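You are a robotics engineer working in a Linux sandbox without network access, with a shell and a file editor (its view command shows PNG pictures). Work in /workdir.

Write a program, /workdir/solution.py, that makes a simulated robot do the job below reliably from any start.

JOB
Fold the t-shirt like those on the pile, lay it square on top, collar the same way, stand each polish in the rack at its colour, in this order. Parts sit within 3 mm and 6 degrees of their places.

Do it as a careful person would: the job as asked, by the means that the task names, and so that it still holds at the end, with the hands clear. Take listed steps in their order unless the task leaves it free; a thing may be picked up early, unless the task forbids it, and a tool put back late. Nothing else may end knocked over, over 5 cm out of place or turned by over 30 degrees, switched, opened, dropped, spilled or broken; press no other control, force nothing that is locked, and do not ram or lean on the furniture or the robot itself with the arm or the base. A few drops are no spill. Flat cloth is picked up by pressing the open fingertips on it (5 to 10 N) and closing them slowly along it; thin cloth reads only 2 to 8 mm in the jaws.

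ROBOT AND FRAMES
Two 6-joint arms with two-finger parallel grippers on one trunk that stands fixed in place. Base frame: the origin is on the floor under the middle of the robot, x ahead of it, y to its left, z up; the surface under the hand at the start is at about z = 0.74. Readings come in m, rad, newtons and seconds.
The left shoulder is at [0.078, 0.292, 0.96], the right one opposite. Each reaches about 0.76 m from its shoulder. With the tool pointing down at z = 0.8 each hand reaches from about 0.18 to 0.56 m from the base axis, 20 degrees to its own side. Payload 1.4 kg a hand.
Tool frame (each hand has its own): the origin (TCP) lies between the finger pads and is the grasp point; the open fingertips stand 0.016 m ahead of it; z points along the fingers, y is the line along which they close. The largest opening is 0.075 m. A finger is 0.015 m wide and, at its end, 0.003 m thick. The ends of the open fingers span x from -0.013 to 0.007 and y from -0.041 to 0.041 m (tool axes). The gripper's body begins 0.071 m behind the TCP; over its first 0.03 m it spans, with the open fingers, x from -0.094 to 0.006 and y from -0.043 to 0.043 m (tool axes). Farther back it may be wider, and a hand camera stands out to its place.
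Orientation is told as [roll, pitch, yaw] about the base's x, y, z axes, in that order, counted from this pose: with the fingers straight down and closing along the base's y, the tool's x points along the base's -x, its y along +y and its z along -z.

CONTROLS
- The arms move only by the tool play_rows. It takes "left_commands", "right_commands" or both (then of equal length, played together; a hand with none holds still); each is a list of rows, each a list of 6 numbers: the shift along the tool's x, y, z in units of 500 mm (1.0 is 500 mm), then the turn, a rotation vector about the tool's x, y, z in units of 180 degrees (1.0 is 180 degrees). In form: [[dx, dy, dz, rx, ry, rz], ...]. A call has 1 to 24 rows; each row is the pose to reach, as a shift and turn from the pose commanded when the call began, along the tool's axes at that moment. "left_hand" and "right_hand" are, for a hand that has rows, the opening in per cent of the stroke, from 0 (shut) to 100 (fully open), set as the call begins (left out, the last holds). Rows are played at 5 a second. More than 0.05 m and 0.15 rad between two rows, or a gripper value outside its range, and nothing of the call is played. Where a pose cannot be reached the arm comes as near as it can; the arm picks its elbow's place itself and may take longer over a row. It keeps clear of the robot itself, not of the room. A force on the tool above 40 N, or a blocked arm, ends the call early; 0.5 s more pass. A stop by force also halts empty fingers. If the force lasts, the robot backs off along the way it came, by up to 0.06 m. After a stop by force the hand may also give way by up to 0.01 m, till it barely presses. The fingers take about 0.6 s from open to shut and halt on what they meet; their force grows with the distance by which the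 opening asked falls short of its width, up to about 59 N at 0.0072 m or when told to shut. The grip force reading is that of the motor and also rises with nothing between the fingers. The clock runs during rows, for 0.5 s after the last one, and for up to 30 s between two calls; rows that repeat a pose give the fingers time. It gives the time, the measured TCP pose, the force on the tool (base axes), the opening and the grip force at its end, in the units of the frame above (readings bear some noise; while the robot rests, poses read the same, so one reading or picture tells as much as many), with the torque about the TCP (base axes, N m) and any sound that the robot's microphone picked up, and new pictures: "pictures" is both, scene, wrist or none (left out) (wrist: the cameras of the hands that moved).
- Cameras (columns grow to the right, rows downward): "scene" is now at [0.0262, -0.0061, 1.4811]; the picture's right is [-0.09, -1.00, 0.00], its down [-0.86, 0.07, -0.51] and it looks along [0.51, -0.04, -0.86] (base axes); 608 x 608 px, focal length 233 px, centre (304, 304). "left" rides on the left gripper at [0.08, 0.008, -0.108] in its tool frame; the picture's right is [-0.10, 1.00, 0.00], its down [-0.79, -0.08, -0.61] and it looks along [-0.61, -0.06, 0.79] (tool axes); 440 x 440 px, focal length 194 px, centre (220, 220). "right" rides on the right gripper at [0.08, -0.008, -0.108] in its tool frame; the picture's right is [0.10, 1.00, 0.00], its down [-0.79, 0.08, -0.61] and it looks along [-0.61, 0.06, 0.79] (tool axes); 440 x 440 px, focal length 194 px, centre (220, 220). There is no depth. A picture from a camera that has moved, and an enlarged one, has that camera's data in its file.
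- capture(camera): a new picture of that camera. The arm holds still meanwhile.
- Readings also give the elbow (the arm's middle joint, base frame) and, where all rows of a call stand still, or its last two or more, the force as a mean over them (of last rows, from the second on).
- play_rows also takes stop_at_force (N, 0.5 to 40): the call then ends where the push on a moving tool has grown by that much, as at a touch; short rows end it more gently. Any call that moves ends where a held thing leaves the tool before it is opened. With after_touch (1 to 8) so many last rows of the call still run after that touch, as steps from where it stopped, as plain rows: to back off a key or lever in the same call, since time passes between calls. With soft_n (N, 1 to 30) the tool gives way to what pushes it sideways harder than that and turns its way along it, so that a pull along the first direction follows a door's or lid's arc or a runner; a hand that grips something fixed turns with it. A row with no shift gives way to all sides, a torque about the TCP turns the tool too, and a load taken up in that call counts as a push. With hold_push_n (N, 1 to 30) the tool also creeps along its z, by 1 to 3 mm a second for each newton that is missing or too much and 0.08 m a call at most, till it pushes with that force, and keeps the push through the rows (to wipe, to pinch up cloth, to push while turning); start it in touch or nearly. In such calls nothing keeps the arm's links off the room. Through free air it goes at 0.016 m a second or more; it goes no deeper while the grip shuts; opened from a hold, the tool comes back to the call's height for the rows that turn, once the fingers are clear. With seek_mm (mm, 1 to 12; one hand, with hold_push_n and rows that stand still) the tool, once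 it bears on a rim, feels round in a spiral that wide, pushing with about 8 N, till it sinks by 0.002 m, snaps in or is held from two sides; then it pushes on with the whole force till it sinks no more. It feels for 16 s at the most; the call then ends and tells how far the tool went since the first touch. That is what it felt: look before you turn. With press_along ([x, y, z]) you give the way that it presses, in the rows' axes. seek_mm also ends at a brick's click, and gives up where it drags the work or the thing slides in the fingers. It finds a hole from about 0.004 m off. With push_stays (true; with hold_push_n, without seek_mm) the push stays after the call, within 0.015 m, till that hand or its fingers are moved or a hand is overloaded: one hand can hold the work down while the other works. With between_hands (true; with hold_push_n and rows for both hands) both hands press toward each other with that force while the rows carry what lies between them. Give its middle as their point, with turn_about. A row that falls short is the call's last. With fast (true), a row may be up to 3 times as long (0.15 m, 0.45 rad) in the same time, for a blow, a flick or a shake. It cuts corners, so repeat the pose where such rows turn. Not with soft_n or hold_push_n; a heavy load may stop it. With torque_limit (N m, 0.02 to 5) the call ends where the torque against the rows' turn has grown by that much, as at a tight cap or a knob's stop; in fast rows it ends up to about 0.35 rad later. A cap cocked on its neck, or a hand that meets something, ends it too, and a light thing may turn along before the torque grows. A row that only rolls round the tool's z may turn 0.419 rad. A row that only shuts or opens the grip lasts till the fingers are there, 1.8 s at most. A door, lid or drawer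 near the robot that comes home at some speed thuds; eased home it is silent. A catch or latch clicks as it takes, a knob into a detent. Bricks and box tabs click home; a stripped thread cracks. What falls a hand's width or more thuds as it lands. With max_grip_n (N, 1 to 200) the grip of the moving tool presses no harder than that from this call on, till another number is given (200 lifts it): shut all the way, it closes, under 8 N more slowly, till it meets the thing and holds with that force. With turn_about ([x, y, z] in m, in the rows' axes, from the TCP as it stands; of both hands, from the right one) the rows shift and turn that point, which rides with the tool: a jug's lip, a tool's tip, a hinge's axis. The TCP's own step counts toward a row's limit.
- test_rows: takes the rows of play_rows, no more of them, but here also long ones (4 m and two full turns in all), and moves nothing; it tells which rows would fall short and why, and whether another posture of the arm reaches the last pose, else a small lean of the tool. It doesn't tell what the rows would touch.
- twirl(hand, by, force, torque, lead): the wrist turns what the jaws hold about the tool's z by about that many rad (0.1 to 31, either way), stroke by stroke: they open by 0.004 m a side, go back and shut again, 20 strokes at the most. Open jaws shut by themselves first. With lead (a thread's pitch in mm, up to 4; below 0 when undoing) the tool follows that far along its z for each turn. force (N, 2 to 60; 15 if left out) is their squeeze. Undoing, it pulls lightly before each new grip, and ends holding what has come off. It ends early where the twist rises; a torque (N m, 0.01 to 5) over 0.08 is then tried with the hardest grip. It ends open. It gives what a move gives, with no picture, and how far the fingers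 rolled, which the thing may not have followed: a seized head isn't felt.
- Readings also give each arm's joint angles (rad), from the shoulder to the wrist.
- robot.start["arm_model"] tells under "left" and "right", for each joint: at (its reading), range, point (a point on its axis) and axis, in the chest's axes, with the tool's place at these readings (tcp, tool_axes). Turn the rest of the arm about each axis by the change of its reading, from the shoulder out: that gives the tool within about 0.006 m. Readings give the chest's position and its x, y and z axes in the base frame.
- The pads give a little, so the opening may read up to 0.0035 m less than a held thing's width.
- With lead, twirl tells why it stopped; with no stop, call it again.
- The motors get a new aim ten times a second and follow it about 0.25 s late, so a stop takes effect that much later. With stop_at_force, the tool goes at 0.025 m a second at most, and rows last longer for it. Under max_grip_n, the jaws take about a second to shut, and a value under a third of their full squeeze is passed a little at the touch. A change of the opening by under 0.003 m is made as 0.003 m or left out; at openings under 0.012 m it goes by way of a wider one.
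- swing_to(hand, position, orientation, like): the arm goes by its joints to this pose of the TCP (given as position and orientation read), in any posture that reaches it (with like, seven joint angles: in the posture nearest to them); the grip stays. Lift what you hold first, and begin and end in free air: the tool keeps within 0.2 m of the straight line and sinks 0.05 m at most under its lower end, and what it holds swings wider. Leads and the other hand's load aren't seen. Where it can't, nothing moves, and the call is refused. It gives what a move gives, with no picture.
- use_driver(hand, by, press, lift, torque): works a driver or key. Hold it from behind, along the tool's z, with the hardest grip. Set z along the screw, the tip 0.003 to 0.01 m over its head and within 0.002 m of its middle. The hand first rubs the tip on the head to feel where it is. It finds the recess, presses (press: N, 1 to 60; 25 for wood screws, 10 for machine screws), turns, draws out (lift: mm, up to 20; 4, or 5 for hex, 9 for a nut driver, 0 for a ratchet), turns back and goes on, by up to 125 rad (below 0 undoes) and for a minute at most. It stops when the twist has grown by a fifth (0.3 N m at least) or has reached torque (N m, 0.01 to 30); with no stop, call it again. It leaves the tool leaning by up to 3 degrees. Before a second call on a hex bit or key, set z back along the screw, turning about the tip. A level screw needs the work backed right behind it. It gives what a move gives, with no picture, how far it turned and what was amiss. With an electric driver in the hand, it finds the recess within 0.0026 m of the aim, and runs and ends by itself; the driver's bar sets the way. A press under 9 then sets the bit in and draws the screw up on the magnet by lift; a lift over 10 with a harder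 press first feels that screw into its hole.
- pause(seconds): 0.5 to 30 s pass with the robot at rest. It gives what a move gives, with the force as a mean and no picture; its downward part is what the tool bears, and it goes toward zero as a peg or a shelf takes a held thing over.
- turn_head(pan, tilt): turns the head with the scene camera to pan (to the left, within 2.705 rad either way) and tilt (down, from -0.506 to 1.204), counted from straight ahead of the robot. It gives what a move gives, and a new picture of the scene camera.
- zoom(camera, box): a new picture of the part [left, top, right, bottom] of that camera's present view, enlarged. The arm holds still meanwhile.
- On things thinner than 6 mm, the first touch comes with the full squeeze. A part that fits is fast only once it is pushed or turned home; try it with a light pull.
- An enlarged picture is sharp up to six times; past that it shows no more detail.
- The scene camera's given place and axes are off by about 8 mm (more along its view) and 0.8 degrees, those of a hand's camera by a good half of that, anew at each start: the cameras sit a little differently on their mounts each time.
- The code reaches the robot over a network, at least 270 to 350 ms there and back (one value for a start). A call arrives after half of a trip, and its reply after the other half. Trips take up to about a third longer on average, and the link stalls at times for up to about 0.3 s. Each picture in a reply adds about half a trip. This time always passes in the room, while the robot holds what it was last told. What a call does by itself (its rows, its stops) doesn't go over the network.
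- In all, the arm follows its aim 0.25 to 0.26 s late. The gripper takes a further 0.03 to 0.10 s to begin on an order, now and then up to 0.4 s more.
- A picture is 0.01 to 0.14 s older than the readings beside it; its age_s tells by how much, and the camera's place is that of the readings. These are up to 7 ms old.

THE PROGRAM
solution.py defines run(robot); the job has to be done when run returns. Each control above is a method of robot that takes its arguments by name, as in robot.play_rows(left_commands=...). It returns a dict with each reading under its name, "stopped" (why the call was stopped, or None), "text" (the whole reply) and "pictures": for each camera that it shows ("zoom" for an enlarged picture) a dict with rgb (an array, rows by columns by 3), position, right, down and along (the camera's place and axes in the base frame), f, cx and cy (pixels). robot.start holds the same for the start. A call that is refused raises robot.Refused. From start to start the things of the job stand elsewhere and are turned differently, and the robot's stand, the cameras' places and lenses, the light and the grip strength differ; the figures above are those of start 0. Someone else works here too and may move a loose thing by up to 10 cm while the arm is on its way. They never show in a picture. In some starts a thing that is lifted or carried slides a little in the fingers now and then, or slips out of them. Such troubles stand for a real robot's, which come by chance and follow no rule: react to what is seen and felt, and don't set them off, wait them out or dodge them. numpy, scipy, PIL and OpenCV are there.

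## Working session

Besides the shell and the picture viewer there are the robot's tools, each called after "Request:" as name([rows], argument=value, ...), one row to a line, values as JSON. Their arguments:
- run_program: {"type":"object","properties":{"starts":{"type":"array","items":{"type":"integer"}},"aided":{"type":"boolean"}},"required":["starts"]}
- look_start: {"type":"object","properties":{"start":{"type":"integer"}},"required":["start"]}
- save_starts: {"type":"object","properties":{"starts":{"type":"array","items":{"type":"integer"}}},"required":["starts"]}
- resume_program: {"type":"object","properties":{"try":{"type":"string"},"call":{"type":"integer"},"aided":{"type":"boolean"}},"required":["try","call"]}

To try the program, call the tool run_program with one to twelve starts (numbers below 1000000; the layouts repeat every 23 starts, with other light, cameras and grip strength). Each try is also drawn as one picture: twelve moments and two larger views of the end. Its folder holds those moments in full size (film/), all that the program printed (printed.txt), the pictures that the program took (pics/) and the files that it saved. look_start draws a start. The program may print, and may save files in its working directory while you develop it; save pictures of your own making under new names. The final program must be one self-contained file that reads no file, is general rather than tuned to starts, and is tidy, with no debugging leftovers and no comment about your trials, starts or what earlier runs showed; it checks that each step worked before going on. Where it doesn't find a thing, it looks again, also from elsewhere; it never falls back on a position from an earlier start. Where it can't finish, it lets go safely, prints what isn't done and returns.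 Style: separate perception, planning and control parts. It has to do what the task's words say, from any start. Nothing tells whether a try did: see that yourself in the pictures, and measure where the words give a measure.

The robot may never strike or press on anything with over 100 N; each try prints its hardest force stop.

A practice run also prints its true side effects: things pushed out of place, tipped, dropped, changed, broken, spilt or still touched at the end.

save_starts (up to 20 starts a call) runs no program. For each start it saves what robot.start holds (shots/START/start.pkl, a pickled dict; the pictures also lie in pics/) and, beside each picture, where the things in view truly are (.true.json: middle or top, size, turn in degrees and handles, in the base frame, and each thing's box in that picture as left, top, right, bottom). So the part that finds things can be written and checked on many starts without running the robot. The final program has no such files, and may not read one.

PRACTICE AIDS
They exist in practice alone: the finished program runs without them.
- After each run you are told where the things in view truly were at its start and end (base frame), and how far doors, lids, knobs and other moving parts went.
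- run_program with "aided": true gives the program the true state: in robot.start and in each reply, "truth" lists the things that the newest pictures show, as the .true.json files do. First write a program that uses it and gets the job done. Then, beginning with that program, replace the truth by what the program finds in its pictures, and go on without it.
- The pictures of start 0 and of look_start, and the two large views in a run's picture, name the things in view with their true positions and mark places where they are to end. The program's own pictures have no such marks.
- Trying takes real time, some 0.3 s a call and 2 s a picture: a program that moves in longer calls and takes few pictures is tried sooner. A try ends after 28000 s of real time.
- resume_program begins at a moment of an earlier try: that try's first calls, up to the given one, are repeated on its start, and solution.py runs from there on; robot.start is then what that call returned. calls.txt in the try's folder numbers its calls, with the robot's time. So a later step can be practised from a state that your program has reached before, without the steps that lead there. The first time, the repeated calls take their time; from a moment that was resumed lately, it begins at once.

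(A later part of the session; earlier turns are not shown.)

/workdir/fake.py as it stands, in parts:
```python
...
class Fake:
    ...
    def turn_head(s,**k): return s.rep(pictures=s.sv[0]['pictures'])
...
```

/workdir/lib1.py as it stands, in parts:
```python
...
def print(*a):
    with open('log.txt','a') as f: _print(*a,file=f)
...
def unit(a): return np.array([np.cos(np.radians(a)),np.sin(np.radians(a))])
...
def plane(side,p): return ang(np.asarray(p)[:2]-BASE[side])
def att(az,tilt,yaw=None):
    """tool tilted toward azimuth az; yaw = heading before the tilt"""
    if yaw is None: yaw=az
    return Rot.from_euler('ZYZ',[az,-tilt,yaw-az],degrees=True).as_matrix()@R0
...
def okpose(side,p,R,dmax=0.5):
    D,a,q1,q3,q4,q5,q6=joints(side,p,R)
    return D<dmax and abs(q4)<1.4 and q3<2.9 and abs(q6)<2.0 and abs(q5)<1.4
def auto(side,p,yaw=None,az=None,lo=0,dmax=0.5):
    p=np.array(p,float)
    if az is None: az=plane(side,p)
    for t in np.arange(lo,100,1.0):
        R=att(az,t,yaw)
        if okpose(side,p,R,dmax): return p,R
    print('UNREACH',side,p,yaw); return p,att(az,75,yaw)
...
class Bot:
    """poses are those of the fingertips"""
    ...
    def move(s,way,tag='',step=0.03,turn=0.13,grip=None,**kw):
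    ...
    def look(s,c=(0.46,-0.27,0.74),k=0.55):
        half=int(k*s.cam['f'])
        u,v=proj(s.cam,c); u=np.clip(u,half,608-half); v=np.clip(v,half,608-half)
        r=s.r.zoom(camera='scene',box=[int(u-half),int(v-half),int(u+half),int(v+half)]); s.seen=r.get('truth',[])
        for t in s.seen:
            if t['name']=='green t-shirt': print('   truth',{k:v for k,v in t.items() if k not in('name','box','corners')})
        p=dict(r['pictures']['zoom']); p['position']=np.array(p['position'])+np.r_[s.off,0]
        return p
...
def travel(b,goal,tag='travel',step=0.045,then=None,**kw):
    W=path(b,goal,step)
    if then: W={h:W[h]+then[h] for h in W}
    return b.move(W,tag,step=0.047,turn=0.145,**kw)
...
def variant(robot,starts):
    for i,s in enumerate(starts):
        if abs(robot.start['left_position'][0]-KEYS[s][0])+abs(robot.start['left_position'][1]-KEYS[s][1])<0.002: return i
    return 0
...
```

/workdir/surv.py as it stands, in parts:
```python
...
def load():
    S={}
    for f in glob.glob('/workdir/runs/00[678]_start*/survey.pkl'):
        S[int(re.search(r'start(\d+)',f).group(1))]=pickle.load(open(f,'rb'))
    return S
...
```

```bash
cd /workdir && cat f1.py && echo ------------- && cat f4.py && cat mk.sh grid.py crop.py fake.py
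```

```text
CLEAR={'left':auto('left',[0.36,0.50,0.93],lo=10),'right':auto('right',[0.16,-0.64,0.93],lo=5)}
def sidefold(b,x0,c,phi=-25,wl=55,wr=55,bulge=0.01,far=0.445,dl=0.012,tl=35,taut=0.010,Wl=0.203,Wr=0.224):
    A=np.array([x0+dl,c-0.1075]); yl=-90 if x0>0.24 else -92
    pl,Rl=auto('left',np.r_[A,0.77],yl,az=yl)
    if x0<0.24: Rl=Rot.from_rotvec([0,0.035,0]).as_matrix()@auto('left',np.r_[A+[0.01,0],0.77],yl,az=yl)[1]
    travel(b,{'right':auto('right',[0.55,-0.5,0.88])},'wait',grip={'right':wr})
    travel(b,{'left':(np.r_[A,0.79],Rl)},'above',grip={'left':wl},then={'left':[(np.r_[A,0.76],Rl),(np.r_[A,0.738],Rl)]})
    d=squeeze(b,'left')
    b.move({'left':[(b.cmd['left'][0]-0.07*d+[0.02,0.02,0],None)]},'up'); rsz(b,['left'])
    b.move({'left':[auto('left',np.r_[A+[0.06,0.12],0.79],yl,lo=30)]},'aside')
    b.look(); t=[t for t in b.seen if t['name']=='green t-shirt'][0]
    B=np.array([t['neck'][0]-0.484+far,t['neck'][1]-0.1075])
    Rr=auto('right',np.r_[B,0.765],dmax=0.508)[1]
    travel(b,{'right':(np.r_[B-[0.01,0],0.78],Rr)},'above',then={'right':[(np.r_[B,0.76],Rr),(np.r_[B,0.742],Rr)]})
    d=squeeze(b,'right')
    b.move({'right':[(b.cmd['right'][0]-0.07*d+[-0.05,0,0],None)]},'up'); rsz(b,['right'])
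    y0={'left':yl,'right':plane('right',B)}
    D=far-dl-wl/2000+taut
    u=unit(phi); n=unit(phi+90)
    Hc=np.array([max(x0+0.005,0.245)+0.1075*abs(u[1]),c+0.17-0.1075*u[0]])
    Ws={'left':Wl,'right':Wr}; T=0.39
    def two(t):
        """t: -1 top, 0 reversal, 1 end"""
        out={}
        for h,s in (('left',dl+0.008),('right',dl+0.008+D)):
            W=Ws[h]; e=bulge*np.sin(np.pi*max(t,0))
            o,z=(W/2+(T-W)*t,W+0.005-(T-W-0.005)*t) if t<0 else (W/2-W*t-e,W+0.005-(W-0.007)*t+e)
            p,R=auto(h,np.r_[Hc+s*u+o*n,TZ+z],y0[h]+phi,dmax=0.475 if z>0.12 else 0.475+0.025*(0.12-z)/0.12)
            if h=='right': R=Rot.from_rotvec(np.r_[u,0]*np.radians(tl*max(t,0))).as_matrix()@R
            out[h]=(p,R)
        return out
    def go(L,tag,**kw): return b.move({h:[w[h] for w in L] for h in H},tag,**kw)
    top=two(-1); L=[]
    P0={h:b.cmd[h][0] for h in H}; P1={h:top[h][0] for h in H}
    for t in np.linspace(0.1,1,10):
        w={}
        for h in H:
            k=min(1,1.6*t) if h=='right' else t
            xy=(P0[h]+(P1[h]-P0[h])*k)[:2]; z=P0[h][2]+(P1[h][2]-P0[h][2])*t
            w[h]=auto(h,np.r_[xy,z],y0[h]+phi*t,lo=30 if h=='left' else 0,dmax=max(0.475,0.5-0.08*t))
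        L.append(w)
    go(L,'lift',step=0.045,turn=0.14)
    go([two(t) for t in np.r_[np.linspace(-7/8,0,8),np.linspace(0.1,1,10)]],'lay',step=0.04)
    b.move({'left':[b.cmd['left']]*2+[(b.cmd['left'][0]+[0,0,0.03],None),auto('left',b.cmd['left'][0]+[0.02,0.05,0.12],yl+phi)],
            'right':[b.cmd['right']]*2+[(b.cmd['right'][0]-0.04*b.cmd['right'][1][:,2],None),auto('right',b.cmd['right'][0]+[-0.03,-0.03,0.12])]},'away',step=0.045,grip={h:26 for h in H})
    return Hc+0.245*u,phi
def strip(b,near,phi,name):
    P=blob(snap(b,name),near,0.748); a,u,n,s,o=rect(P,phi)
    s0=np.percentile(s,0.5); s1=np.percentile(s,99.8); sm=(s0+s1)/2
    ed=[float(round(o[np.abs(s-s0-k)<0.01].max()-o[np.abs(s-s0-k)<0.01].min(),3)) for k in (0.04,0.12,0.245,0.33,0.42)]
    k=np.abs(s-sm)<0.015
    print('STRIP ang',a,'len',s1-s0,'box',o.max()-o.min(),'widths',ed)
    return a,sm*u+o[k].max()*n,sm*u+o[k].min()*n
-------------
def lean_ok(h,p,R,dmax=0.5):
    for e in np.arange(0,90,1.):
        Q=Rot.from_rotvec(np.r_[unit(plane(h,p)-90),0]*np.radians(e)).as_matrix()@R
        if okpose(h,p,Q,dmax): return p,Q
    print('UNREACH',h,p); return p,R
def slide(b,P,P2,y0,y1,z,h='right'):
    n=int(max(np.linalg.norm(P2-P)/0.02,abs(y1-y0)/5,2))+1
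    W=[auto(h,np.r_[P+(P2-P)*t,z],y0+(y1-y0)*t) for t in np.linspace(0,1,n+1)]; R=W[0][1]
    travel(b,{h:(np.r_[P,z+0.06],R)},'above',grip={h:75},then={h:[(np.r_[P,z+0.03],R),W[0]]})
    b.move({h:W[1:]+[W[-1]]},'slide',step=0.025)
    b.move({h:[auto(h,np.r_[P2,z+0.09],y1)]},'off',step=0.035)
def halffold(b,a,EL,ER,w,ins,T,psi,F,keep,tilt=32,Lh=0.22,fwd=0.19):
    u,n=unit(a),unit(a+90); A={'left':EL-ins[0]*n,'right':ER+ins[1]*n}; a2=max(a,-5)
    az=[z for z in np.arange(a2-90,a2-30,2.) if okpose('left',np.r_[A['left'],0.765],att(z,tilt),0.508)][0]; dz=az-a2+90
    Rs={'left':att(az,tilt),'right':att(a2+90,tilt-2,a2-90)}
    Rs={h:lean_ok(h,np.r_[A[h],0.765],Rs[h],0.508)[1] for h in H}; print('tool z',[Rs[h][:,2] for h in H],[Rs[h][:,1] for h in H])
    travel(b,{h:(np.r_[A[h]-0.025*Rs[h][:2,2],0.785],Rs[h]) for h in H},'above',grip={h:w for h in H},then={h:[(np.r_[A[h],0.765],Rs[h]),(np.r_[A[h],0.742],Rs[h])] for h in H})
    d={h:squeeze(b,h,force=5.5,pics='wrist') for h in H}
    b.move({h:[(b.cmd[h][0]-0.06*d[h]+np.r_[-0.01*u,0],None)] for h in H},'up'); rsz(b,H)
    D=np.linalg.norm(A['left']-A['right'])+0.002; M0=(A['left']+A['right'])/2
    if psi is None: psi=a; F=M0-(Lh+0.005-fwd)*u
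    v=unit(psi)
    def two(M,z,ps,tl=0):
        out={}
        for h,s in (('left',1),('right',-1)):
            p=np.r_[M+s*D/2*unit(ps+90),z]; q=ps+a2-a+(dz if s>0 else 0); R=att(q-s*90,tilt,q-90)
            out[h]=lean_ok(h,p,Rot.from_rotvec(np.r_[unit(ps-90),0]*np.radians(tl)).as_matrix()@R,0.49)
        return out
    def go(L,tag,**kw): return b.move({h:[w[h] for w in L] for h in H},tag,**kw)
    M1=F+(Lh+0.005)*v
    L=[two(M0+fwd*t*u,0.79+(TZ+T-0.79)*t,a) for t in np.linspace(0.125,1,8)]; M0=M0+fwd*u
    if np.linalg.norm(M1-M0)>0.01: L+=[two(M0+(M1-M0)*t,TZ+T,a+(psi-a)*t) for t in np.linspace(0.125,1,8)]+[two(M1,TZ+Lh+0.03,psi)]; go(L,'lift',step=0.045); L=[]; T=Lh+0.03
    L+=[two(M1+(F-M1)*np.sin(t*np.pi/2)**1.0*(0.6+0.4*t),TZ+0.02+(T-0.02)*(0.55*np.cos(t*np.pi/2)+0.45*(1-t)),psi,(25 if keep else 0)*t) for t in np.linspace(0.1,1,10)]
    go(L,'lay',step=0.045)
    hs=['left'] if keep else H
    b.move({h:[b.cmd[h]]*2+[(b.cmd[h][0]-0.04*b.cmd[h][1][:,2]+[0,0,0.005],None),lean_ok(h,b.cmd[h][0]-0.06*b.cmd[h][1][:,2]+[0,0,0.06],b.cmd[h][1])] for h in hs},'away',step=0.045,grip={h:30 for h in hs})
    return F,psi,a2-a-90
def drag(b,psi,roll,pile,z,delta,off,tilt=35):
    """off: lead point in the packet's frame (along, left)"""
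    h='right'; pc=np.array(pile['centre'][:2]); ps=pile['yaw']+90; be=-ang(off)
    C=pc+off[0]*unit(ps)+off[1]*unit(ps+90); S=b.cmd[h][0][:2]
    if delta is None: pts=[S,(S+C)/2,C]
    else: pts=[S,C+0.29*unit(ps+180-be-delta),C]
    P=np.vstack([np.linspace(pts[0],pts[1],30,endpoint=False),np.linspace(pts[1],pts[2],30)])
    Q=ndi.gaussian_filter1d(np.vstack([2*P[0]-P[:0:-1],P,2*P[-1]-P[-2::-1]]),4,axis=0)[59:119]
    th=psi-be; W=[]
    for i in range(1,60):
        d=Q[i]-Q[i-1]; th+=np.degrees(np.linalg.norm(d)/0.2*np.sin(np.radians(ang(d)-th)))
        if i%3==2:
            p=np.r_[Q[i],0.765+(z-0.765)*min(1,i/12)-(z-0.795)*max(0,(i-47)/12)]
            W.append(lean_ok(h,p,att(th+180,tilt,th+be+roll)))
    print('model yaw err',th+be-ps)
    b.move({h:W},'drag',step=0.03)
    p,R=b.cmd[h]
    b.move({h:[(p,R)]*2+[(p-0.04*R[:,2],R),lean_ok(h,p-0.04*R[:,2]+[0,0,0.06],R)]},'away',grip={h:30},step=0.03)
def packet(b,near,psi,name):
    P=blob(snap(b,name,0.755),near,0.755); a,u,n,s,o=rect(P,psi)
    for k in range(3):
        u,n=unit(a),unit(a+90); s,o=P@u,P@n; oc=np.median(o); B=np.arange(-0.07,0.071,0.01)
        e=[s[np.abs(o-oc-q)<0.005].min() for q in B]; a-=np.degrees(np.arctan(np.polyfit(B,e,1)[0]))
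    u,n=unit(a),unit(a+90); s,o=P@u,P@n; s0=np.percentile(s,1)
    print('PACKET',a,'len',s.max()-s0,'widths',[float(round(np.ptp(o[np.abs(s-s0-k)<0.008]),3)) for k in (0.03,0.08,0.13,0.18,0.21) if (np.abs(s-s0-k)<0.008).any()])
    k=np.abs(s-s0-0.035)<0.01
    return a,s0*u+o[k].max()*n,s0*u+o[k].min()*n
def run(robot):
    S=[0,23,46,69,92,115,138,161,47,70,93,116]
    V=variant(robot,S); print('V',V)
    b=Bot(robot); fk=hasattr(robot,'sv')
    t=b.truth()[0]; c=t['centre'][1]; x0=t['own_corners'][0][0]
    b.last=robot.turn_head(pan=-0.3,tilt=1.0); b.cam=b.last['pictures']['scene']
    travel(b,CLEAR,'clear')
    P=blob(b.look(),[0.5,c],0.743); b.off=np.array([x0+0.262,c])-P.mean(0); print('off',b.off,P.min(0),P.max(0))
    pile=max([t for t in b.seen if 'folded' in t['name']],key=lambda t:t['centre'][2])
    #  twist ins        Lc    T    mode
    K=[(0,(0.055,0.055),0.25,0.24,0.19,'corner'),(0,(0.045,0.045),0.25,0.225,0.19,'corner'),(0,(0.06,0.06),0.245,0.29,0.17,'keep'),(10,(0.05,0.035),0.25,0.23,0.19,'keep0'),
       (0,(0.03,0.03),0.255,0.22,0.19,'side'),(None,(0.055,0.055),0.255,0.22,0.19,'corner'),(0,(0.065,0.065),0.255,0.22,0.1,'side'),(10,(0.055,0.045),0.245,0.29,0.17,'keep'),
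       (0,(0.055,0.055),0.25,0.23,0.1,'corner'),(None,(0.04,0.04),0.25,0.24,0.19,'corner'),(15,(0.055,0.055),0.25,0.23,0.19,'keep0'),(10,(0.05,0.05),0.255,0.21,0.17,'corner')][V]
    print('{',K); tw,ins,Lc,T,fwd,mode=K
    M,phi=sidefold(b,x0,c,phi=-20,wl=50,dl=0.010,bulge=0.005,Wl=0.198,Wr=0.218)
    travel(b,CLEAR,'clear')
    a,EL,ER=strip(b,M,phi,'a_strip'); M=(EL+ER)/2
    if fk: M,a=np.array([0.53,-0.16]),-20
    a1=a if tw is None else tw; M2=np.array([0.45,c-0.01])
    slide(b,M-0.02*unit(a),M2-0.02*unit(a1),a,a1,0.733); travel(b,{'right':CLEAR['right']},'clear')
    Pm=blob(snap(b,'a_slid'),M,0.748); a,u,n,s,o=rect(Pm[Pm[:,0]>0.3],a1); sm=np.percentile(s,99.8)-Lc+0.005; k=np.abs(s-sm)<0.015
    EL,ER=sm*u+o[k].max()*n,sm*u+o[k].min()*n; print('STRIP2',a,EL,ER)
    if fk: EL,ER,a=M2+0.105*unit(a1+90),M2-0.105*unit(a1+90),a1
    F,psi,roll=halffold(b,a,EL,ER,72,ins,T,45 if mode=='keep' else None,np.array([0.46,-0.22]),'keep' in mode,Lh=0.47-Lc,fwd=fwd)
    ps=pile['yaw']+90; pc=np.array(pile['centre'][:2]); h='right'
    if 'keep' in mode:
        travel(b,{'left':CLEAR['left']},'clear'); snap(b,'b_packet',0.755)
        drag(b,psi,roll,pile,0.82,12,np.array([-0.107,-0.105+ins[1]]))
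    else:
        travel(b,CLEAR,'clear')
        a,EL,ER=packet(b,F+0.12*unit(psi),psi,'b_packet'); C=(EL+ER)/2+0.11*unit(a)
        if fk: a,C=psi,F+0.11*unit(psi)
        C2,a2=(pc+0.30*unit(ps+90),ps) if mode=='side' else (pc+0.36*unit(ps+73),ps+40)
        slide(b,C,C2,a,a2,0.748); travel(b,{h:CLEAR[h]},'clear')
        a,EL,ER=packet(b,C2,a2,'b_staged')
        if fk: a=a2; ER=C2-0.11*unit(a)-0.105*unit(a+90)
        u,n=unit(a),unit(a+90)
        if mode=='corner': A=ER+0.012*u+0.022*n; w=50; yaw=a-90; off=np.array([-0.107,-0.085]); roll=-90
        else: A=ER+0.11*u+0.018*n; w=65; yaw=a; off=np.array([-0.01,-0.09]); roll=0
        R=auto(h,np.r_[A,0.77],yaw,dmax=0.508)[1]
        travel(b,{h:(np.r_[A,0.81],R)},'above',grip={h:w},then={h:[(np.r_[A,0.78],R),(np.r_[A,0.75],R)]})
        d=squeeze(b,h,pics='wrist'); b.move({h:[(b.cmd[h][0]-0.04*d,None)]},'up'); rsz(b,[h])
        drag(b,a,roll,pile,0.82 if mode=='corner' else 0.84,15 if mode=='corner' else None,off,tilt=25)
    travel(b,{h:CLEAR[h]},'clear')
    snap(b,'c_end',0.79); b.look(pile['centre'],0.25)
    if V%2==0:
        slide(b,pc,pc+[-0.015,-0.025],ps,ps-10,0.79); travel(b,{h:CLEAR[h]},'clear'); snap(b,'d_nudge',0.79)
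        print([(t['centre'],t['yaw']) for t in b.seen if 'folded' in t['name']],pile['centre'],pile['yaw'])
#!/bin/bash
cd /workdir; (cat ${LIB:-lib1.py}; python3 keys.py; cat "$@") > solution.py; python3 -m py_compile solution.py; date
import sys,cv2,numpy as np
# grid.py run name x0 x1 y0 y1 cols scale starts...
run,name=sys.argv[1:3]; x0,x1,y0,y1=map(float,sys.argv[3:7]); cols=int(sys.argv[7]); sc=float(sys.argv[8]); ims=[]
for s in sys.argv[9:]:
    im=cv2.imread(f'runs/{run}_start{s}/{name}.png')
    if im is None: im=np.zeros((500,667,3),np.uint8)
    im=im[int((0.85-x1)/0.0015):int((0.85-x0)/0.0015),int((0.2-y1)/0.0015):int((0.2-y0)/0.0015)]
    im=cv2.resize(im,None,fx=sc,fy=sc,interpolation=cv2.INTER_AREA); cv2.putText(im,s,(3,16),0,0.55,(0,0,255),2); ims.append(im)
while len(ims)%cols: ims.append(ims[0]*0)
cv2.imwrite('m.png',np.vstack([np.hstack(ims[i:i+cols]) for i in range(0,len(ims),cols)]))
import sys,cv2,numpy as np,glob
# crop.py run glob l t r b cols scale starts...
run,g=sys.argv[1:3]; l,t,r,b,cols=map(int,sys.argv[3:8]); sc=float(sys.argv[8]); ims=[]
for s in sys.argv[9:]:
    pat,_,idx=g.partition('@'); f=sorted(glob.glob(f'runs/{run}_start{s}/{pat}'))
    try: im=cv2.imread(f[int(idx or -1)])[t:b,l:r]
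    except Exception: im=np.zeros((b-t,r-l,3),np.uint8)
    im=cv2.resize(im,None,fx=sc,fy=sc,interpolation=cv2.INTER_CUBIC if sc>1 else cv2.INTER_AREA); cv2.putText(im,s,(3,16),0,0.55,(0,0,255),2); ims.append(im)
while len(ims)%cols: ims.append(ims[0]*0)
cv2.imwrite('m.png',np.vstack([np.hstack(ims[i:i+cols]) for i in range(0,len(ims),cols)]))
"""kinematic dry run of solution.py: checks row limits and reach"""
import numpy as np, pickle, sys, os, importlib, traceback
from scipy.spatial.transform import Rotation as Rot
import lib1 as L, surv
class Fake:
    class Refused(Exception): pass
    def __init__(s,start):
        s.start=pickle.load(open(f'/workdir/shots/{start}/start.pkl','rb')); s.sv=surv.load()[start%23]
        s.start['truth']=s.sv[0]['truth']
        s.p={h:(np.array(s.start[h+'_position']),L.rpy2R(s.start[h+'_orientation'])) for h in L.H}; s.t=0; s.gap={h:0.075 for h in L.H}
    def rep(s,**k):
        d={'clock':s.t,'stopped':None,'text':'clock','truth':s.sv[0]['truth'],'pictures':{}}
        for h in L.H:
            p,R=s.p[h]; d[h+'_position']=p; d[h+'_orientation']=Rot.from_matrix(R@L.R0).as_euler('xyz'); d[h+'_ft_force']=[0,0,0]; d[h+'_finger_gap']=max(0.004,s.gap[h]); d[h+'_finger_force']=0
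        d.update(k); return d
    def turn_head(s,**k): return s.rep(pictures=s.sv[0]['pictures'])
    def zoom(s,**k): return s.rep(pictures={'zoom':s.sv[0]['pictures']['scene']})
    def play_rows(s,**k):
        for h in L.H:
            if h+'_commands' not in k: continue
            p0,Q=s.p[h]; prev=(p0,Q); n=len(k[h+'_commands']); assert 1<=n<=24
            if h+'_hand' in k: s.gap[h]=k[h+'_hand']*0.00075
            bad=[]
            for r in k[h+'_commands']:
                p=p0+Q@np.array(r[:3])*0.5; R=Q@Rot.from_rotvec(np.array(r[3:])*np.pi).as_matrix(); m=3 if k.get('fast') else 1
                assert np.linalg.norm(p-prev[0])<=0.05*m and Rot.from_matrix(R@prev[1].T).magnitude()<=0.15*m,'row too long'
                tp=p+L.TIP*R[:,2]; D,a,q1,q3,q4,q5,q6=j=L.joints(h,tp,R); cam=p+R@[0.08,0,-0.108]
                if D>0.513 or abs(q4)>1.5 or abs(q6)>2.04 or abs(q5)>1.5 or D<0.2 or cam[2]<0.765: bad.append((np.round(tp,3),np.round(j,2),round(cam[2],3)))
                prev=(p,R)
            if bad: print('  t',round(s.t,1),h,len(bad),bad[-1])
            s.p[h]=prev
        s.t+=n*0.2+0.9; return s.rep()
if __name__=='__main__':
    os.chdir('/tmp'); sys.path.insert(0,'/workdir'); import solution
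    for st in map(int,sys.argv[1:]):
        open('log.txt','w'); f=Fake(st); print('start',st)
        if hasattr(solution,'strip'):
            x0=f.start['truth'][0]['own_corners'][0][0]
            solution.strip=lambda b,M,phi,n:(phi,M+0.1075*L.unit(phi+90),M-0.1075*L.unit(phi+90))
            solution.packet=lambda b,near,psi,n:(psi,near,near)
        try: solution.run(f)
        except Exception: traceback.print_exc()
        print('  time',round(f.t),[l for l in open('log.txt') if 'UNREACH' in l][:3])
```

```bash
cd /workdir && ls runs | sed 's/_start.*//' | sort | uniq -c; ls runs/015_start46 runs/016_start46 runs/014_start46 | head -70; cat f3.py | sed -n 1,200p | tail -45
```

```text
      1 002
      1 004
      1 005
      6 006
     12 007
      5 008
      4 009
      6 011
      6 012
      6 013
     12 014
     12 015
      2 016
     12 017
runs/014_start46:
a_strip.png
b_packet.png
c_end.png
calls.txt
film
film.png
log.txt
pics
printed.txt
solution.py

runs/015_start46:
a_slid.png
a_strip.png
b_packet.png
c_end.png
c_mid.png
calls.txt
film
film.png
log.txt
pics
printed.txt
solution.py
    P=np.vstack([np.linspace(pts[0],pts[1],30,endpoint=False),np.linspace(pts[1],pts[2],30)])
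    Q=ndi.gaussian_filter1d(np.vstack([2*P[0]-P[:0:-1],P,2*P[-1]-P[-2::-1]]),4,axis=0)[59:119]
    th=psi-139; W=[]
    for i in range(1,60):
        d=Q[i]-Q[i-1]; th+=np.degrees(np.linalg.norm(d)/0.2*np.sin(np.radians(ang(d)-th)))
        if i%3==2:
            p=np.r_[Q[i],0.76+(z-0.76)*min(1,i/12)-(z-0.793)*max(0,(i-47)/12)]; R=att(th+180,35,th+139+roll)
            for e in np.arange(0,70,2.):
                R2=Rot.from_rotvec(np.r_[unit(plane(h,p)-90),0]*np.radians(e)).as_matrix()@R
                if okpose(h,p,R2): break
            else: print('UNREACH',p)
            W.append((p,R2))
    print('model yaw err',th+139-ps)
    b.move({h:W[:11]},'drag1',step=0.03); snap(b,'c_mid',0.77)
    b.move({h:W[11:]},'drag2',step=0.03)
    p,R=b.cmd[h]
    b.move({h:[(p,R)]*2+[(p-0.04*R[:,2],R),(p-0.04*R[:,2]+[0,0,0.06],R)]},'away',grip={h:30},step=0.03)
def run(robot):
    S=[0,23,46,69,92,115,138,161,47,70,93,116]
    V=variant(robot,S); print('V',V)
    b=Bot(robot)
    t=b.truth()[0]; c=t['centre'][1]; x0=t['own_corners'][0][0]
    b.last=robot.turn_head(pan=-0.3,tilt=1.0); b.cam=b.last['pictures']['scene']
    travel(b,CLEAR,'clear')
    P=blob(b.look(),[0.5,c],0.743); b.off=np.array([x0+0.262,c])-P.mean(0); print('off',b.off,P.min(0),P.max(0))
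    pile=max([t for t in b.seen if 'folded' in t['name']],key=lambda t:t['centre'][2])
    #      pre  w  inset force psi  z   delta
    K=[(1,50,0.02,6,40,0.80,15),(1,65,0.02,6,40,0.80,None),(1,75,0.025,6,40,0.82,15),(1,65,0.03,9,40,0.82,None),
       (1,50,0.03,9,20,0.80,None),(1,65,0.015,9,40,0.85,15),(0,65,0.02,6,40,0.80,15),(0,50,0.025,9,20,0.82,None),
       (1,65,0.02,6,40,0.80,15),(0,65,0.02,9,40,0.82,15),(0,75,0.03,6,40,0.80,None),(1,50,0.02,9,40,0.82,None)][V]
    print('{',K); pre,w,inset,force,psi,z,delta=K
    M,phi=sidefold(b,x0,c,phi=-20,wl=50,dl=0.010,bulge=0.005)
    travel(b,CLEAR,'clear')
    a,EL,ER=strip(b,M,phi,'a_strip')
    if pre:
        M=(EL+ER)/2; d=np.array([0.43-EL[0],0.02]); P=M-0.09*unit(a)
        slide(b,P,d,a); travel(b,{'right':CLEAR['right']},'clear')
        Pm=blob(snap(b,'a_slid'),M,0.748); a,u,n,s,o=rect(Pm[Pm[:,0]>0.3],a); sm=np.percentile(s,99.8)-0.24; k=np.abs(s-sm)<0.015
        EL,ER=sm*u+o[k].max()*n,sm*u+o[k].min()*n; print('STRIP2',a,EL,ER)
        if hasattr(robot,'sv'): EL,ER,a=M+d+0.1075*unit(70),M+d-0.1075*unit(70),-20
    roll=halffold(b,a,EL,ER,w,inset,psi,np.array([0.45,-0.22]) if psi>30 else np.array([0.42,-0.2]),force)
    travel(b,{'left':CLEAR['left']},'clear'); snap(b,'b_packet',0.752)
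    drag(b,psi,roll,pile,z,delta,inset)
    travel(b,{'right':CLEAR['right']},'clear')
    snap(b,'c_end',0.79); b.look(pile['centre'],0.22)ls: cannot access 'runs/016_start46': No such file or directory
```

```bash
cd /workdir && python3 grid.py 015 b_packet 0.25 0.85 -0.5 0.15 4 0.8 0 23 46 69 92 115 138 161 47 70 93 116
```

```text
[ WARN:0@0.087] global loadsave.cpp:275 findDecoder imread_('runs/015_start47/b_packet.png'): can't open/read file: check file path/integrity
[ WARN:0@0.089] global loadsave.cpp:275 findDecoder imread_('runs/015_start70/b_packet.png'): can't open/read file: check file path/integrity
[ WARN:0@0.090] global loadsave.cpp:275 findDecoder imread_('runs/015_start93/b_packet.png'): can't open/read file: check file path/integrity
[ WARN:0@0.092] global loadsave.cpp:275 findDecoder imread_('runs/015_start116/b_packet.png'): can't open/read file: check file path/integrity
```

View /workdir/m.png

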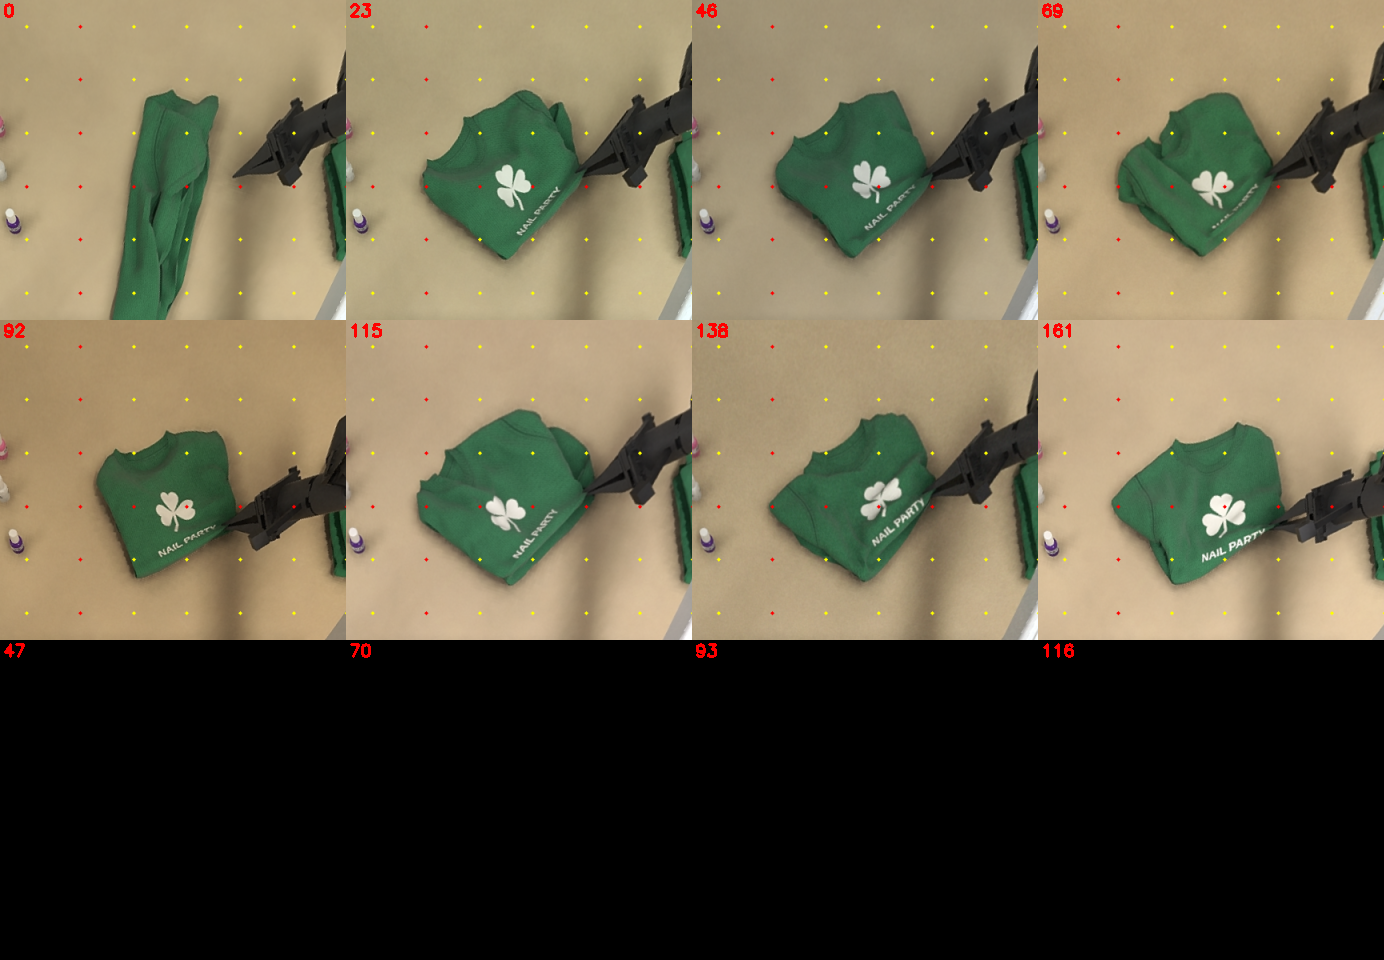

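```bash
cd /workdir && cat surv.py lay.py && python3 - <<'E'
import surv,numpy as np
S=surv.load()
for i in range(23):
    T=S[i][0]['truth']
    if i==0:
        for t in T: print({k:v for k,v in t.items() if k!='box'})
    al={}
    for v in S[i]:
        for t in v['truth']: al[(t['name'],round(t['centre'][2],2) if 'centre' in t else 0, round(t['centre'][0],2) if 'centre' in t else 0)]=t
    sh=[t for t in al.values() if t['name']=='green t-shirt'][0]; x0=sh['own_corners'][0][0]; c=sh['centre'][1]
    pl=sorted([t for t in al.values() if 'folded' in t['name']],key=lambda t:t['centre'][2])
    po=sorted([(round(t['centre'][0]-x0,2),round(t['centre'][1]-c,2)) for t in al.values() if 'polish' in t['name'] and 'rack' not in t['name']],key=lambda p:p[1])
    print(i,round(x0,3),round(c,2),[(np.round(t['centre'][:2],3).tolist(),round(t['yaw']+90)) for t in pl],po[:3])
E
```

```text
import pickle,glob,numpy as np,cv2,re
from PIL import Image
def load():
    S={}
    for f in glob.glob('/workdir/runs/00[678]_start*/survey.pkl'):
        S[int(re.search(r'start(\d+)',f).group(1))]=pickle.load(open(f,'rb'))
    return S
def proj(p,P):
    d=np.asarray(P,float)-p['position']; z=d@p['along']
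    return np.stack([p['cx']+p['f']*(d@p['right'])/z,p['cy']+p['f']*(d@p['down'])/z],-1)
def top(p,x0=0.1,x1=0.9,y0=-0.85,y1=0.55,res=0.003,z=0.74):
    X,Y=np.meshgrid(np.arange(x1,x0,-res),np.arange(y1,y0,-res),indexing='ij')
    uv=proj(p,np.stack([X,Y,X*0+z],-1)).astype(np.float32)
    return cv2.remap(p['rgb'],uv[...,0],uv[...,1],cv2.INTER_LINEAR)
if __name__=='__main__':
    S=load(); ims=[]
    for s in sorted(S):
        T=S[s][0]['truth']; sh=[t for t in T if t['name']=='green t-shirt'][0]
        pl=[t for t in T if 'folded' in t['name']]
        im=top(S[s][0]['pictures']['scene'],res=0.0035); cv2.putText(im,str(s),(5,20),0,0.6,(255,0,0),2); ims.append(im)
    ims.append(ims[0]*0)
    Image.fromarray(np.vstack([np.hstack(ims[i*4:i*4+4]) for i in range(6)])).save('m.png')
import surv,cv2,numpy as np
S=surv.load(); ims=[]
for s in sorted(S):
    T=S[s][0]['truth']; sh=[t for t in T if t['name']=='green t-shirt'][0]
    pl=[t for t in T if 'folded' in t['name']]; po=[t for t in T if 'polish' in t['name']]; rk=[t for t in T if 'rack' in t['name']]
    x0=sh['own_corners'][0][0]; c=sh['centre'][1]
    po.sort(key=lambda t:t['centre'][1])
    print(s,x0,c,'pile',[(t['centre'][0],t['centre'][1],t['yaw']+90) for t in pl[:1]],'pol',[tuple(t['centre'][:2]) for t in po[:2]],'rack',[(t['centre'][0],t['centre'][1],t['yaw']) for t in rk])
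{'name': 'green t-shirt', 'centre': [0.524, -0.14, 0.742], 'corners': [[0.264, -0.322, 0.743], [0.651, -0.415, 0.743], [0.651, 0.134, 0.743], [0.264, 0.042, 0.742]], 'top_z': 0.747, 'own_corners': [[0.264, 0.042, 0.742], [0.264, -0.322, 0.743], [0.651, -0.415, 0.743], [0.651, 0.134, 0.743]], 'lies_open': 1.0, 'neck': [0.748, -0.14, 0.742]}
{'name': 'party rack', 'centre': [0.665, 0.279, 0.75], 'size': [0.15, 0.11, 0.02], 'yaw': -38.0, 'tilt': 0, 'foot_top_z': [0.74, 0.76]}
{'name': 'party polish', 'centre': [0.597, 0.154, 0.766], 'size': [0.024, 0.024, 0.052], 'yaw': -81.0, 'tilt': 0, 'foot_top_z': [0.74, 0.792]}
{'name': 'party polish', 'centre': [0.514, 0.343, 0.766], 'size': [0.024, 0.024, 0.052], 'yaw': 145.0, 'tilt': 0, 'foot_top_z': [0.74, 0.792]}
{'name': 'party polish', 'centre': [0.514, 0.15, 0.766], 'size': [0.024, 0.024, 0.052], 'yaw': -52.0, 'tilt': 0, 'foot_top_z': [0.74, 0.792]}
{'name': 'party polish', 'centre': [0.415, 0.123, 0.766], 'size': [0.024, 0.024, 0.052], 'yaw': -143.0, 'tilt': 0, 'foot_top_z': [0.74, 0.792]}
{'name': 'party polish', 'centre': [0.452, 0.228, 0.766], 'size': [0.024, 0.024, 0.052], 'yaw': 179.0, 'tilt': 0, 'foot_top_z': [0.74, 0.792]}
{'name': 'folded green t-shirt', 'centre': [0.472, -0.57, 0.771], 'size': [0.215, 0.244, 0.021], 'yaw': -85.0, 'tilt': 0, 'foot_top_z': [0.761, 0.781]}
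{'name': 'folded green t-shirt', 'centre': [0.473, -0.563, 0.75], 'size': [0.215, 0.244, 0.021], 'yaw': -87.0, 'tilt': 0, 'foot_top_z': [0.738, 0.762]}
0 0.264 -0.14 [([0.473, -0.563], 3), ([0.472, -0.57], 5)] [(0.15, 0.26), (0.33, 0.29), (0.25, 0.29)]
1 0.214 -0.14 [([0.423, -0.569], -15), ([0.425, -0.569], -12)] [(0.22, 0.27), (0.19, 0.32), (0.21, 0.37)]
2 0.264 -0.14 [([0.414, -0.561], -6), ([0.417, -0.561], -3)] [(0.14, 0.27), (0.19, 0.27), (0.03, 0.29)]
3 0.264 -0.19 [([0.438, -0.599], -9), ([0.44, -0.597], -6)] [(0.2, 0.26), (0.06, 0.29), (0.24, 0.38)]
4 0.214 -0.19 [([0.43, -0.614], -17), ([0.432, -0.616], -15)] [(0.24, 0.29), (0.08, 0.34), (0.18, 0.39)]
5 0.214 -0.14 [([0.455, -0.569], -32), ([0.455, -0.578], -29)] [(0.02, 0.28), (0.14, 0.29), (0.27, 0.34)]
6 0.214 -0.14 [([0.399, -0.559], -20), ([0.4, -0.562], -18)] [(0.23, 0.24), (0.09, 0.29), (0.27, 0.31)]
7 0.214 -0.14 [([0.404, -0.559], 20), ([0.406, -0.563], 23)] [(0.11, 0.25), (0.06, 0.29), (0.21, 0.3)]
8 0.264 -0.19 [([0.434, -0.615], -1), ([0.437, -0.62], 2)] [(0.25, 0.21), (0.07, 0.32), (0.24, 0.33)]
9 0.264 -0.14 [] [(0.12, 0.26), (0.26, 0.38), (0.16, 0.41)]
10 0.264 -0.09 [([0.447, -0.482], 5), ([0.446, -0.491], 8)] [(0.2, 0.2), (0.17, 0.28), (0.26, 0.32)]
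11 0.214 -0.14 [([0.477, -0.572], 28), ([0.482, -0.574], 31)] [(0.21, 0.25), (0.14, 0.27), (0.01, 0.28)]
12 0.214 -0.14 [([0.399, -0.556], 0), ([0.402, -0.561], 2)] [(0.09, 0.27), (0.14, 0.32), (0.1, 0.36)]
13 0.264 -0.09 [([0.433, -0.483], 1), ([0.434, -0.488], 4)] [(0.19, 0.25), (0.11, 0.28), (0.24, 0.3)]
14 0.264 -0.14 [] [(0.2, 0.28), (0.27, 0.3), (0.24, 0.35)]
15 0.214 -0.14 [([0.408, -0.541], -16), ([0.41, -0.541], -13)] [(0.13, 0.25), (0.22, 0.33), (0.21, 0.4)]
16 0.214 -0.14 [([0.391, -0.531], -15), ([0.393, -0.53], -12)] [(0.13, 0.24), (0.2, 0.27), (0.11, 0.39)]
17 0.264 -0.14 [([0.478, -0.566], 0), ([0.48, -0.57], 2)] [(0.22, 0.21), (0.18, 0.27), (0.24, 0.33)]
18 0.214 -0.14 [([0.418, -0.536], 1), ([0.418, -0.542], 4)] [(0.13, 0.28), (0.25, 0.36), (0.22, 0.45)]
19 0.264 -0.14 [([0.445, -0.536], 7), ([0.445, -0.546], 10)] [(0.14, 0.32), (0.23, 0.45), (0.14, 0.46)]
20 0.214 -0.14 [([0.398, -0.531], 2), ([0.397, -0.537], 4)] [(0.05, 0.24), (0.26, 0.31), (0.15, 0.35)]
21 0.214 -0.14 [([0.349, -0.502], -4), ([0.352, -0.504], -1)] [(0.09, 0.25), (0.17, 0.28), (0.29, 0.38)]
22 0.214 -0.14 [([0.442, -0.556], -6), ([0.444, -0.556], -4)] [(0.16, 0.29), (0.05, 0.36), (0.25, 0.37)]
```

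View /workdir/runs/015_start46/film.png

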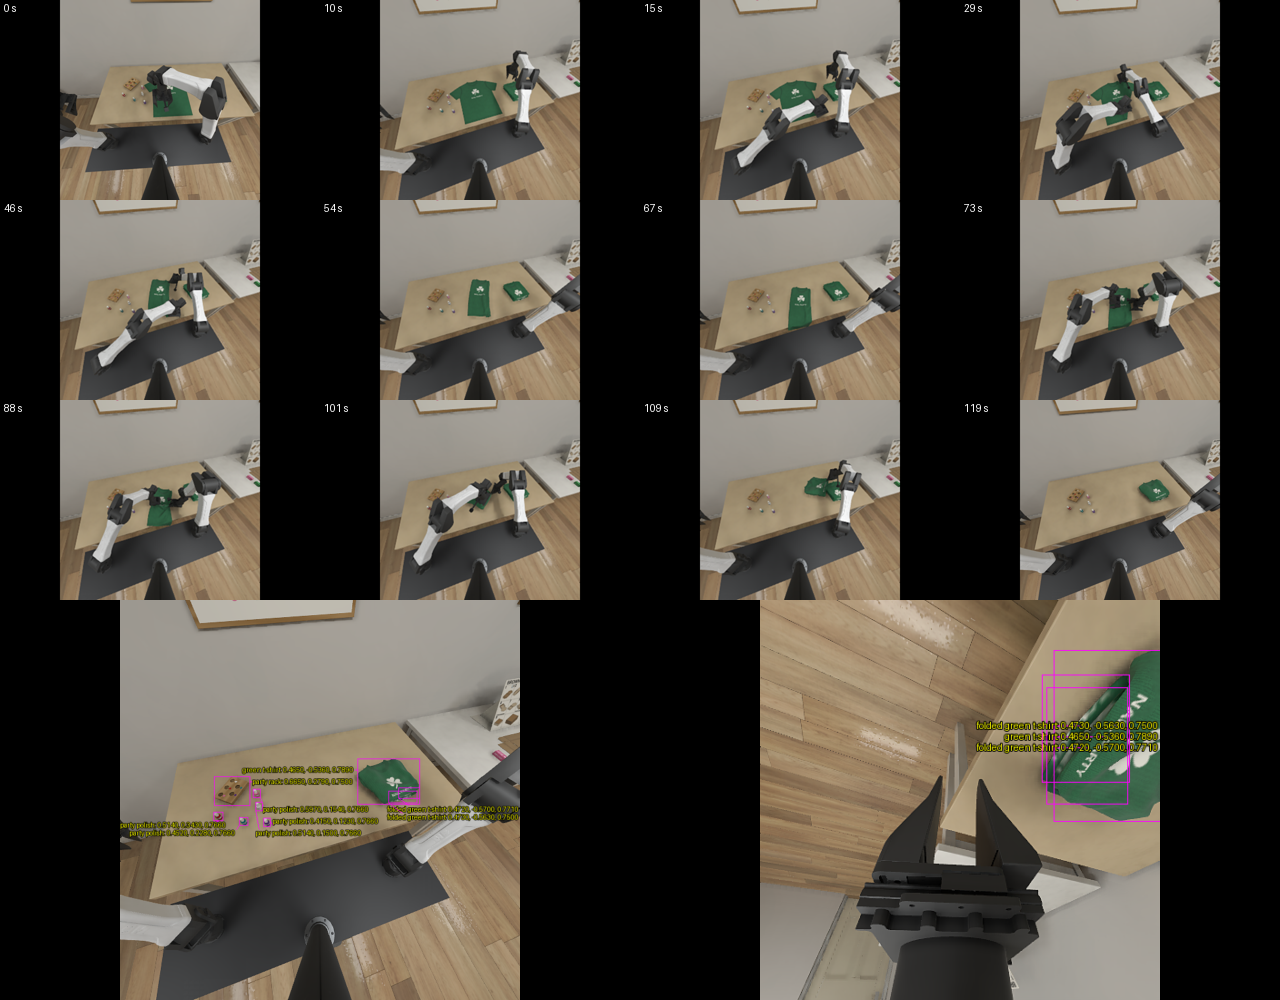

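```bash
cd /workdir && cat keys.py && cat > f5.py <<'E'
CLEAR={'left':auto('left',[0.36,0.50,0.93],lo=10),'right':auto('right',[0.16,-0.64,0.93],lo=5)}
SIDES={'near':(0,0.122,0.1075),'right':(90,0.1075,0.122),'far':(180,0.122,0.1075),'left':(-90,0.1075,0.122)}
def lean_ok(h,p,R,dmax=0.5):
    for e in np.arange(0,90,1.):
        Q=Rot.from_rotvec(np.r_[unit(plane(h,p)-90),0]*np.radians(e)).as_matrix()@R
        if okpose(h,p,Q,dmax): return p,Q
    print('UNREACH',h,p); return p,R
def pile(b):
    b.look((0.42,-0.5,0.76),0.4)
    T=sorted([t for t in b.seen if 'folded' in t['name']],key=lambda t:t['centre'][2])
    print('PILE',[(t['centre'],t['yaw']+90) for t in T])
    return np.array(T[0]['centre'][:2]),T[0]['yaw']+90
def wrap(a): return (a+180)%360-180
def poke(b,side,e,beta,L):
    h='right'; C,ps=pile(b); f,d,_=SIDES[side]; a=ps+f
    A=C-d*unit(a)+e*unit(a+90); out=abs(wrap(a-plane(h,A)))<80
    def pose(p,z):
        p=np.r_[p,z]
        return lean_ok(h,p,att(a,40) if out else att(a,0,a+180))
    S=A-0.03*unit(a); R=pose(S,0.75)[1]
    travel(b,{h:(np.r_[S,0.84],R)},'above',grip={h:0},then={h:[pose(S,0.75),pose(A-0.008*unit(a),0.75)]})
    print('POKE',side,e,beta,L,out)
    E=A-0.008*unit(a)+L*unit(a+beta)
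    b.move({h:[pose(E,0.75)]*2},'push',step=0.012)
    b.move({h:[pose(E-0.02*unit(a),0.752),pose(E-0.03*unit(a),0.85)]},'off')
def lay2(P,ps,line,z0,yaws,W=0.21,T=0.39,D=0.195,tl=30):
    u,n=unit(ps),unit(ps+90)*line; L=[]
    for t in np.r_[np.linspace(-1,0,9),np.linspace(0.1,1,10)]:
        o,z=(-W/2+(T-W)*-t,W+0.005-(T-W-0.005)*t) if t<0 else (-W/2+W*t,W+0.005-(W-0.007)*t)
        w={}
        for h,s in (('left',-0.11),('right',-0.11+D)):
            R=att(ps-90*line,tl*max(t,0) if h=='right' and line<0 else 0,ps+yaws[h])
            w[h]=lean_ok(h,np.r_[P+s*u+o*n,z0+z],R,0.495)
        L.append(w)
    return L
def run(robot):
    S=[0,23,46,69,92,115,138,161,47,70,93,116]
    V=variant(robot,S); print('V',V)
    b=Bot(robot)
    b.last=robot.turn_head(pan=-0.3,tilt=1.0); b.cam=b.last['pictures']['scene']
    travel(b,CLEAR,'clear')
    if V<6:
        K=[((0.36,-0.46),-75,-1,{'left':0,'right':25}),((0.36,-0.46),-75,-1,{'left':-30,'right':25}),((0.37,-0.43),-60,-1,{'left':-30,'right':25}),
           ((0.37,-0.43),-60,1,{'left':-30,'right':25}),((0.40,-0.42),-60,-1,{'left':0,'right':25}),((0.38,-0.40),-45,-1,{'left':-30,'right':25})][V]
        print('{',K); L=lay2(np.array(K[0]),K[1],K[2],0.80,K[3])
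        travel(b,{'right':L[0]['right']},'go'); travel(b,{'left':auto('left',[0.45,0,1.15])},'go'); travel(b,{'left':L[0]['left']},'go')
        b.move({h:[w[h] for w in L[1:9]] for h in H},'layA',step=0.04); b.look()
        b.move({h:[w[h] for w in L[9:]] for h in H},'layB',step=0.04); b.look()
        b.move({h:[lean_ok(h,b.cmd[h][0]+[0.03,0.03,0.1],b.cmd[h][1])] for h in H},'up'); travel(b,{'left':CLEAR['left']},'clear'); travel(b,{'right':CLEAR['right']},'clear')
    if V==6:
        for yaw in (90,0):
            travel(b,{'right':(np.array([0.40,-0.1,0.90]),att(0,0,yaw)),'left':(np.array([0.22,0.1,0.90]),att(-45,60))},'photo',pictures='both')
        travel(b,CLEAR,'clear')
    e=[0.03,0.06,0.09,0.10][V%4]; be=[0,20,40][V//4]
    poke(b,'right',e,be,0.07); poke(b,'left',e,-be,0.07); poke(b,'near',-min(e,0.085),be,0.05); poke(b,'far',-min(e,0.085),-be,0.06); pile(b)
E
./mk.sh f5.py && python3 fake.py 0 46 69 92 115 47 2>&1 | tail -30
```

```text
import pickle,glob
K={int(f.split('/')[-2]):pickle.load(open(f,'rb'))['left_position'][:2] for f in glob.glob('/workdir/shots/*/start.pkl')}
print('KEYS='+repr(K))
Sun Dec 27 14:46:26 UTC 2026
start 0
  t 10.7 left 11 (array([ 0.259, -0.373,  1.19 ]), array([ 0.87, -1.28,  0.98,  0.24,  1.92,  0.  , -0.02]), np.float64(1.314))
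  t 13.8 left 12 (array([ 0.301, -0.362,  1.148]), array([ 0.52, -1.23,  1.01,  0.24,  0.48,  0.01, -0.09]), np.float64(1.09))
  t 32.6 right 1 (array([ 0.45 , -0.702,  0.84 ]), array([ 0.52, -0.85,  1.26,  0.34,  1.25,  0.02, -0.67]), np.float64(0.941))
  time 62 ['UNREACH left [ 0.2591 -0.3732  1.19  ]\n', 'UNREACH left [ 0.2808 -0.3673  1.1681]\n']
start 46
  t 11.1 left 12 (array([ 0.25 , -0.372,  1.19 ]), array([ 0.87, -1.31,  0.98,  0.24,  1.92,  0.  , -0.26]), np.float64(1.314))
  t 14.4 left 11 (array([ 0.268, -0.362,  1.17 ]), array([ 0.52, -1.29,  0.97,  0.24,  0.52,  0.03, -0.3 ]), np.float64(1.115))
  time 64 ['UNREACH left [ 0.25   -0.3722  1.19  ]\n']
start 69
  t 31.4 right 1 (array([ 0.38 , -0.706,  0.84 ]), array([ 0.52, -0.95,  1.29,  0.26,  1.45,  0.01, -0.57]), np.float64(0.954))
  time 61 []
start 92
  t 11.1 left 11 (array([ 0.28 , -0.362,  1.19 ]), array([ 0.87, -1.24,  0.98,  0.24,  1.92,  0.  ,  0.19]), np.float64(1.314))
  t 14.2 left 11 (array([ 0.298, -0.352,  1.17 ]), array([ 0.52, -1.21,  0.97,  0.24,  0.52, -0.01,  0.17]), np.float64(1.112))
  t 33.4 right 1 (array([ 0.45 , -0.702,  0.84 ]), array([ 0.52, -0.85,  1.26,  0.34,  1.25,  0.02, -0.67]), np.float64(0.941))
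  time 63 ['UNREACH left [ 0.28   -0.3622  1.19  ]\n']
start 115
  t 0 left 1 (array([0.316, 0.255, 1.01 ]), array([ 0.42, -0.15,  0.14,  1.5 ,  1.51,  0.01,  0.18]), np.float64(1.134))
  t 11.3 left 12 (array([ 0.249, -0.375,  1.19 ]), array([ 0.87, -1.3 ,  0.98,  0.24,  1.92, -0.  , -0.01]), np.float64(1.314))
  t 14.6 left 11 (array([ 0.264, -0.361,  1.17 ]), array([ 0.52, -1.28,  0.96,  0.24,  0.55,  0.01, -0.04]), np.float64(1.113))
  t 34.2 right 1 (array([ 0.42 , -0.703,  0.84 ]), array([ 0.52, -0.89,  1.27,  0.3 ,  1.34,  0.01, -0.63]), np.float64(0.947))
  time 64 ['UNREACH left [ 0.2492 -0.3753  1.19  ]\n']
start 47
  time 38 []
```

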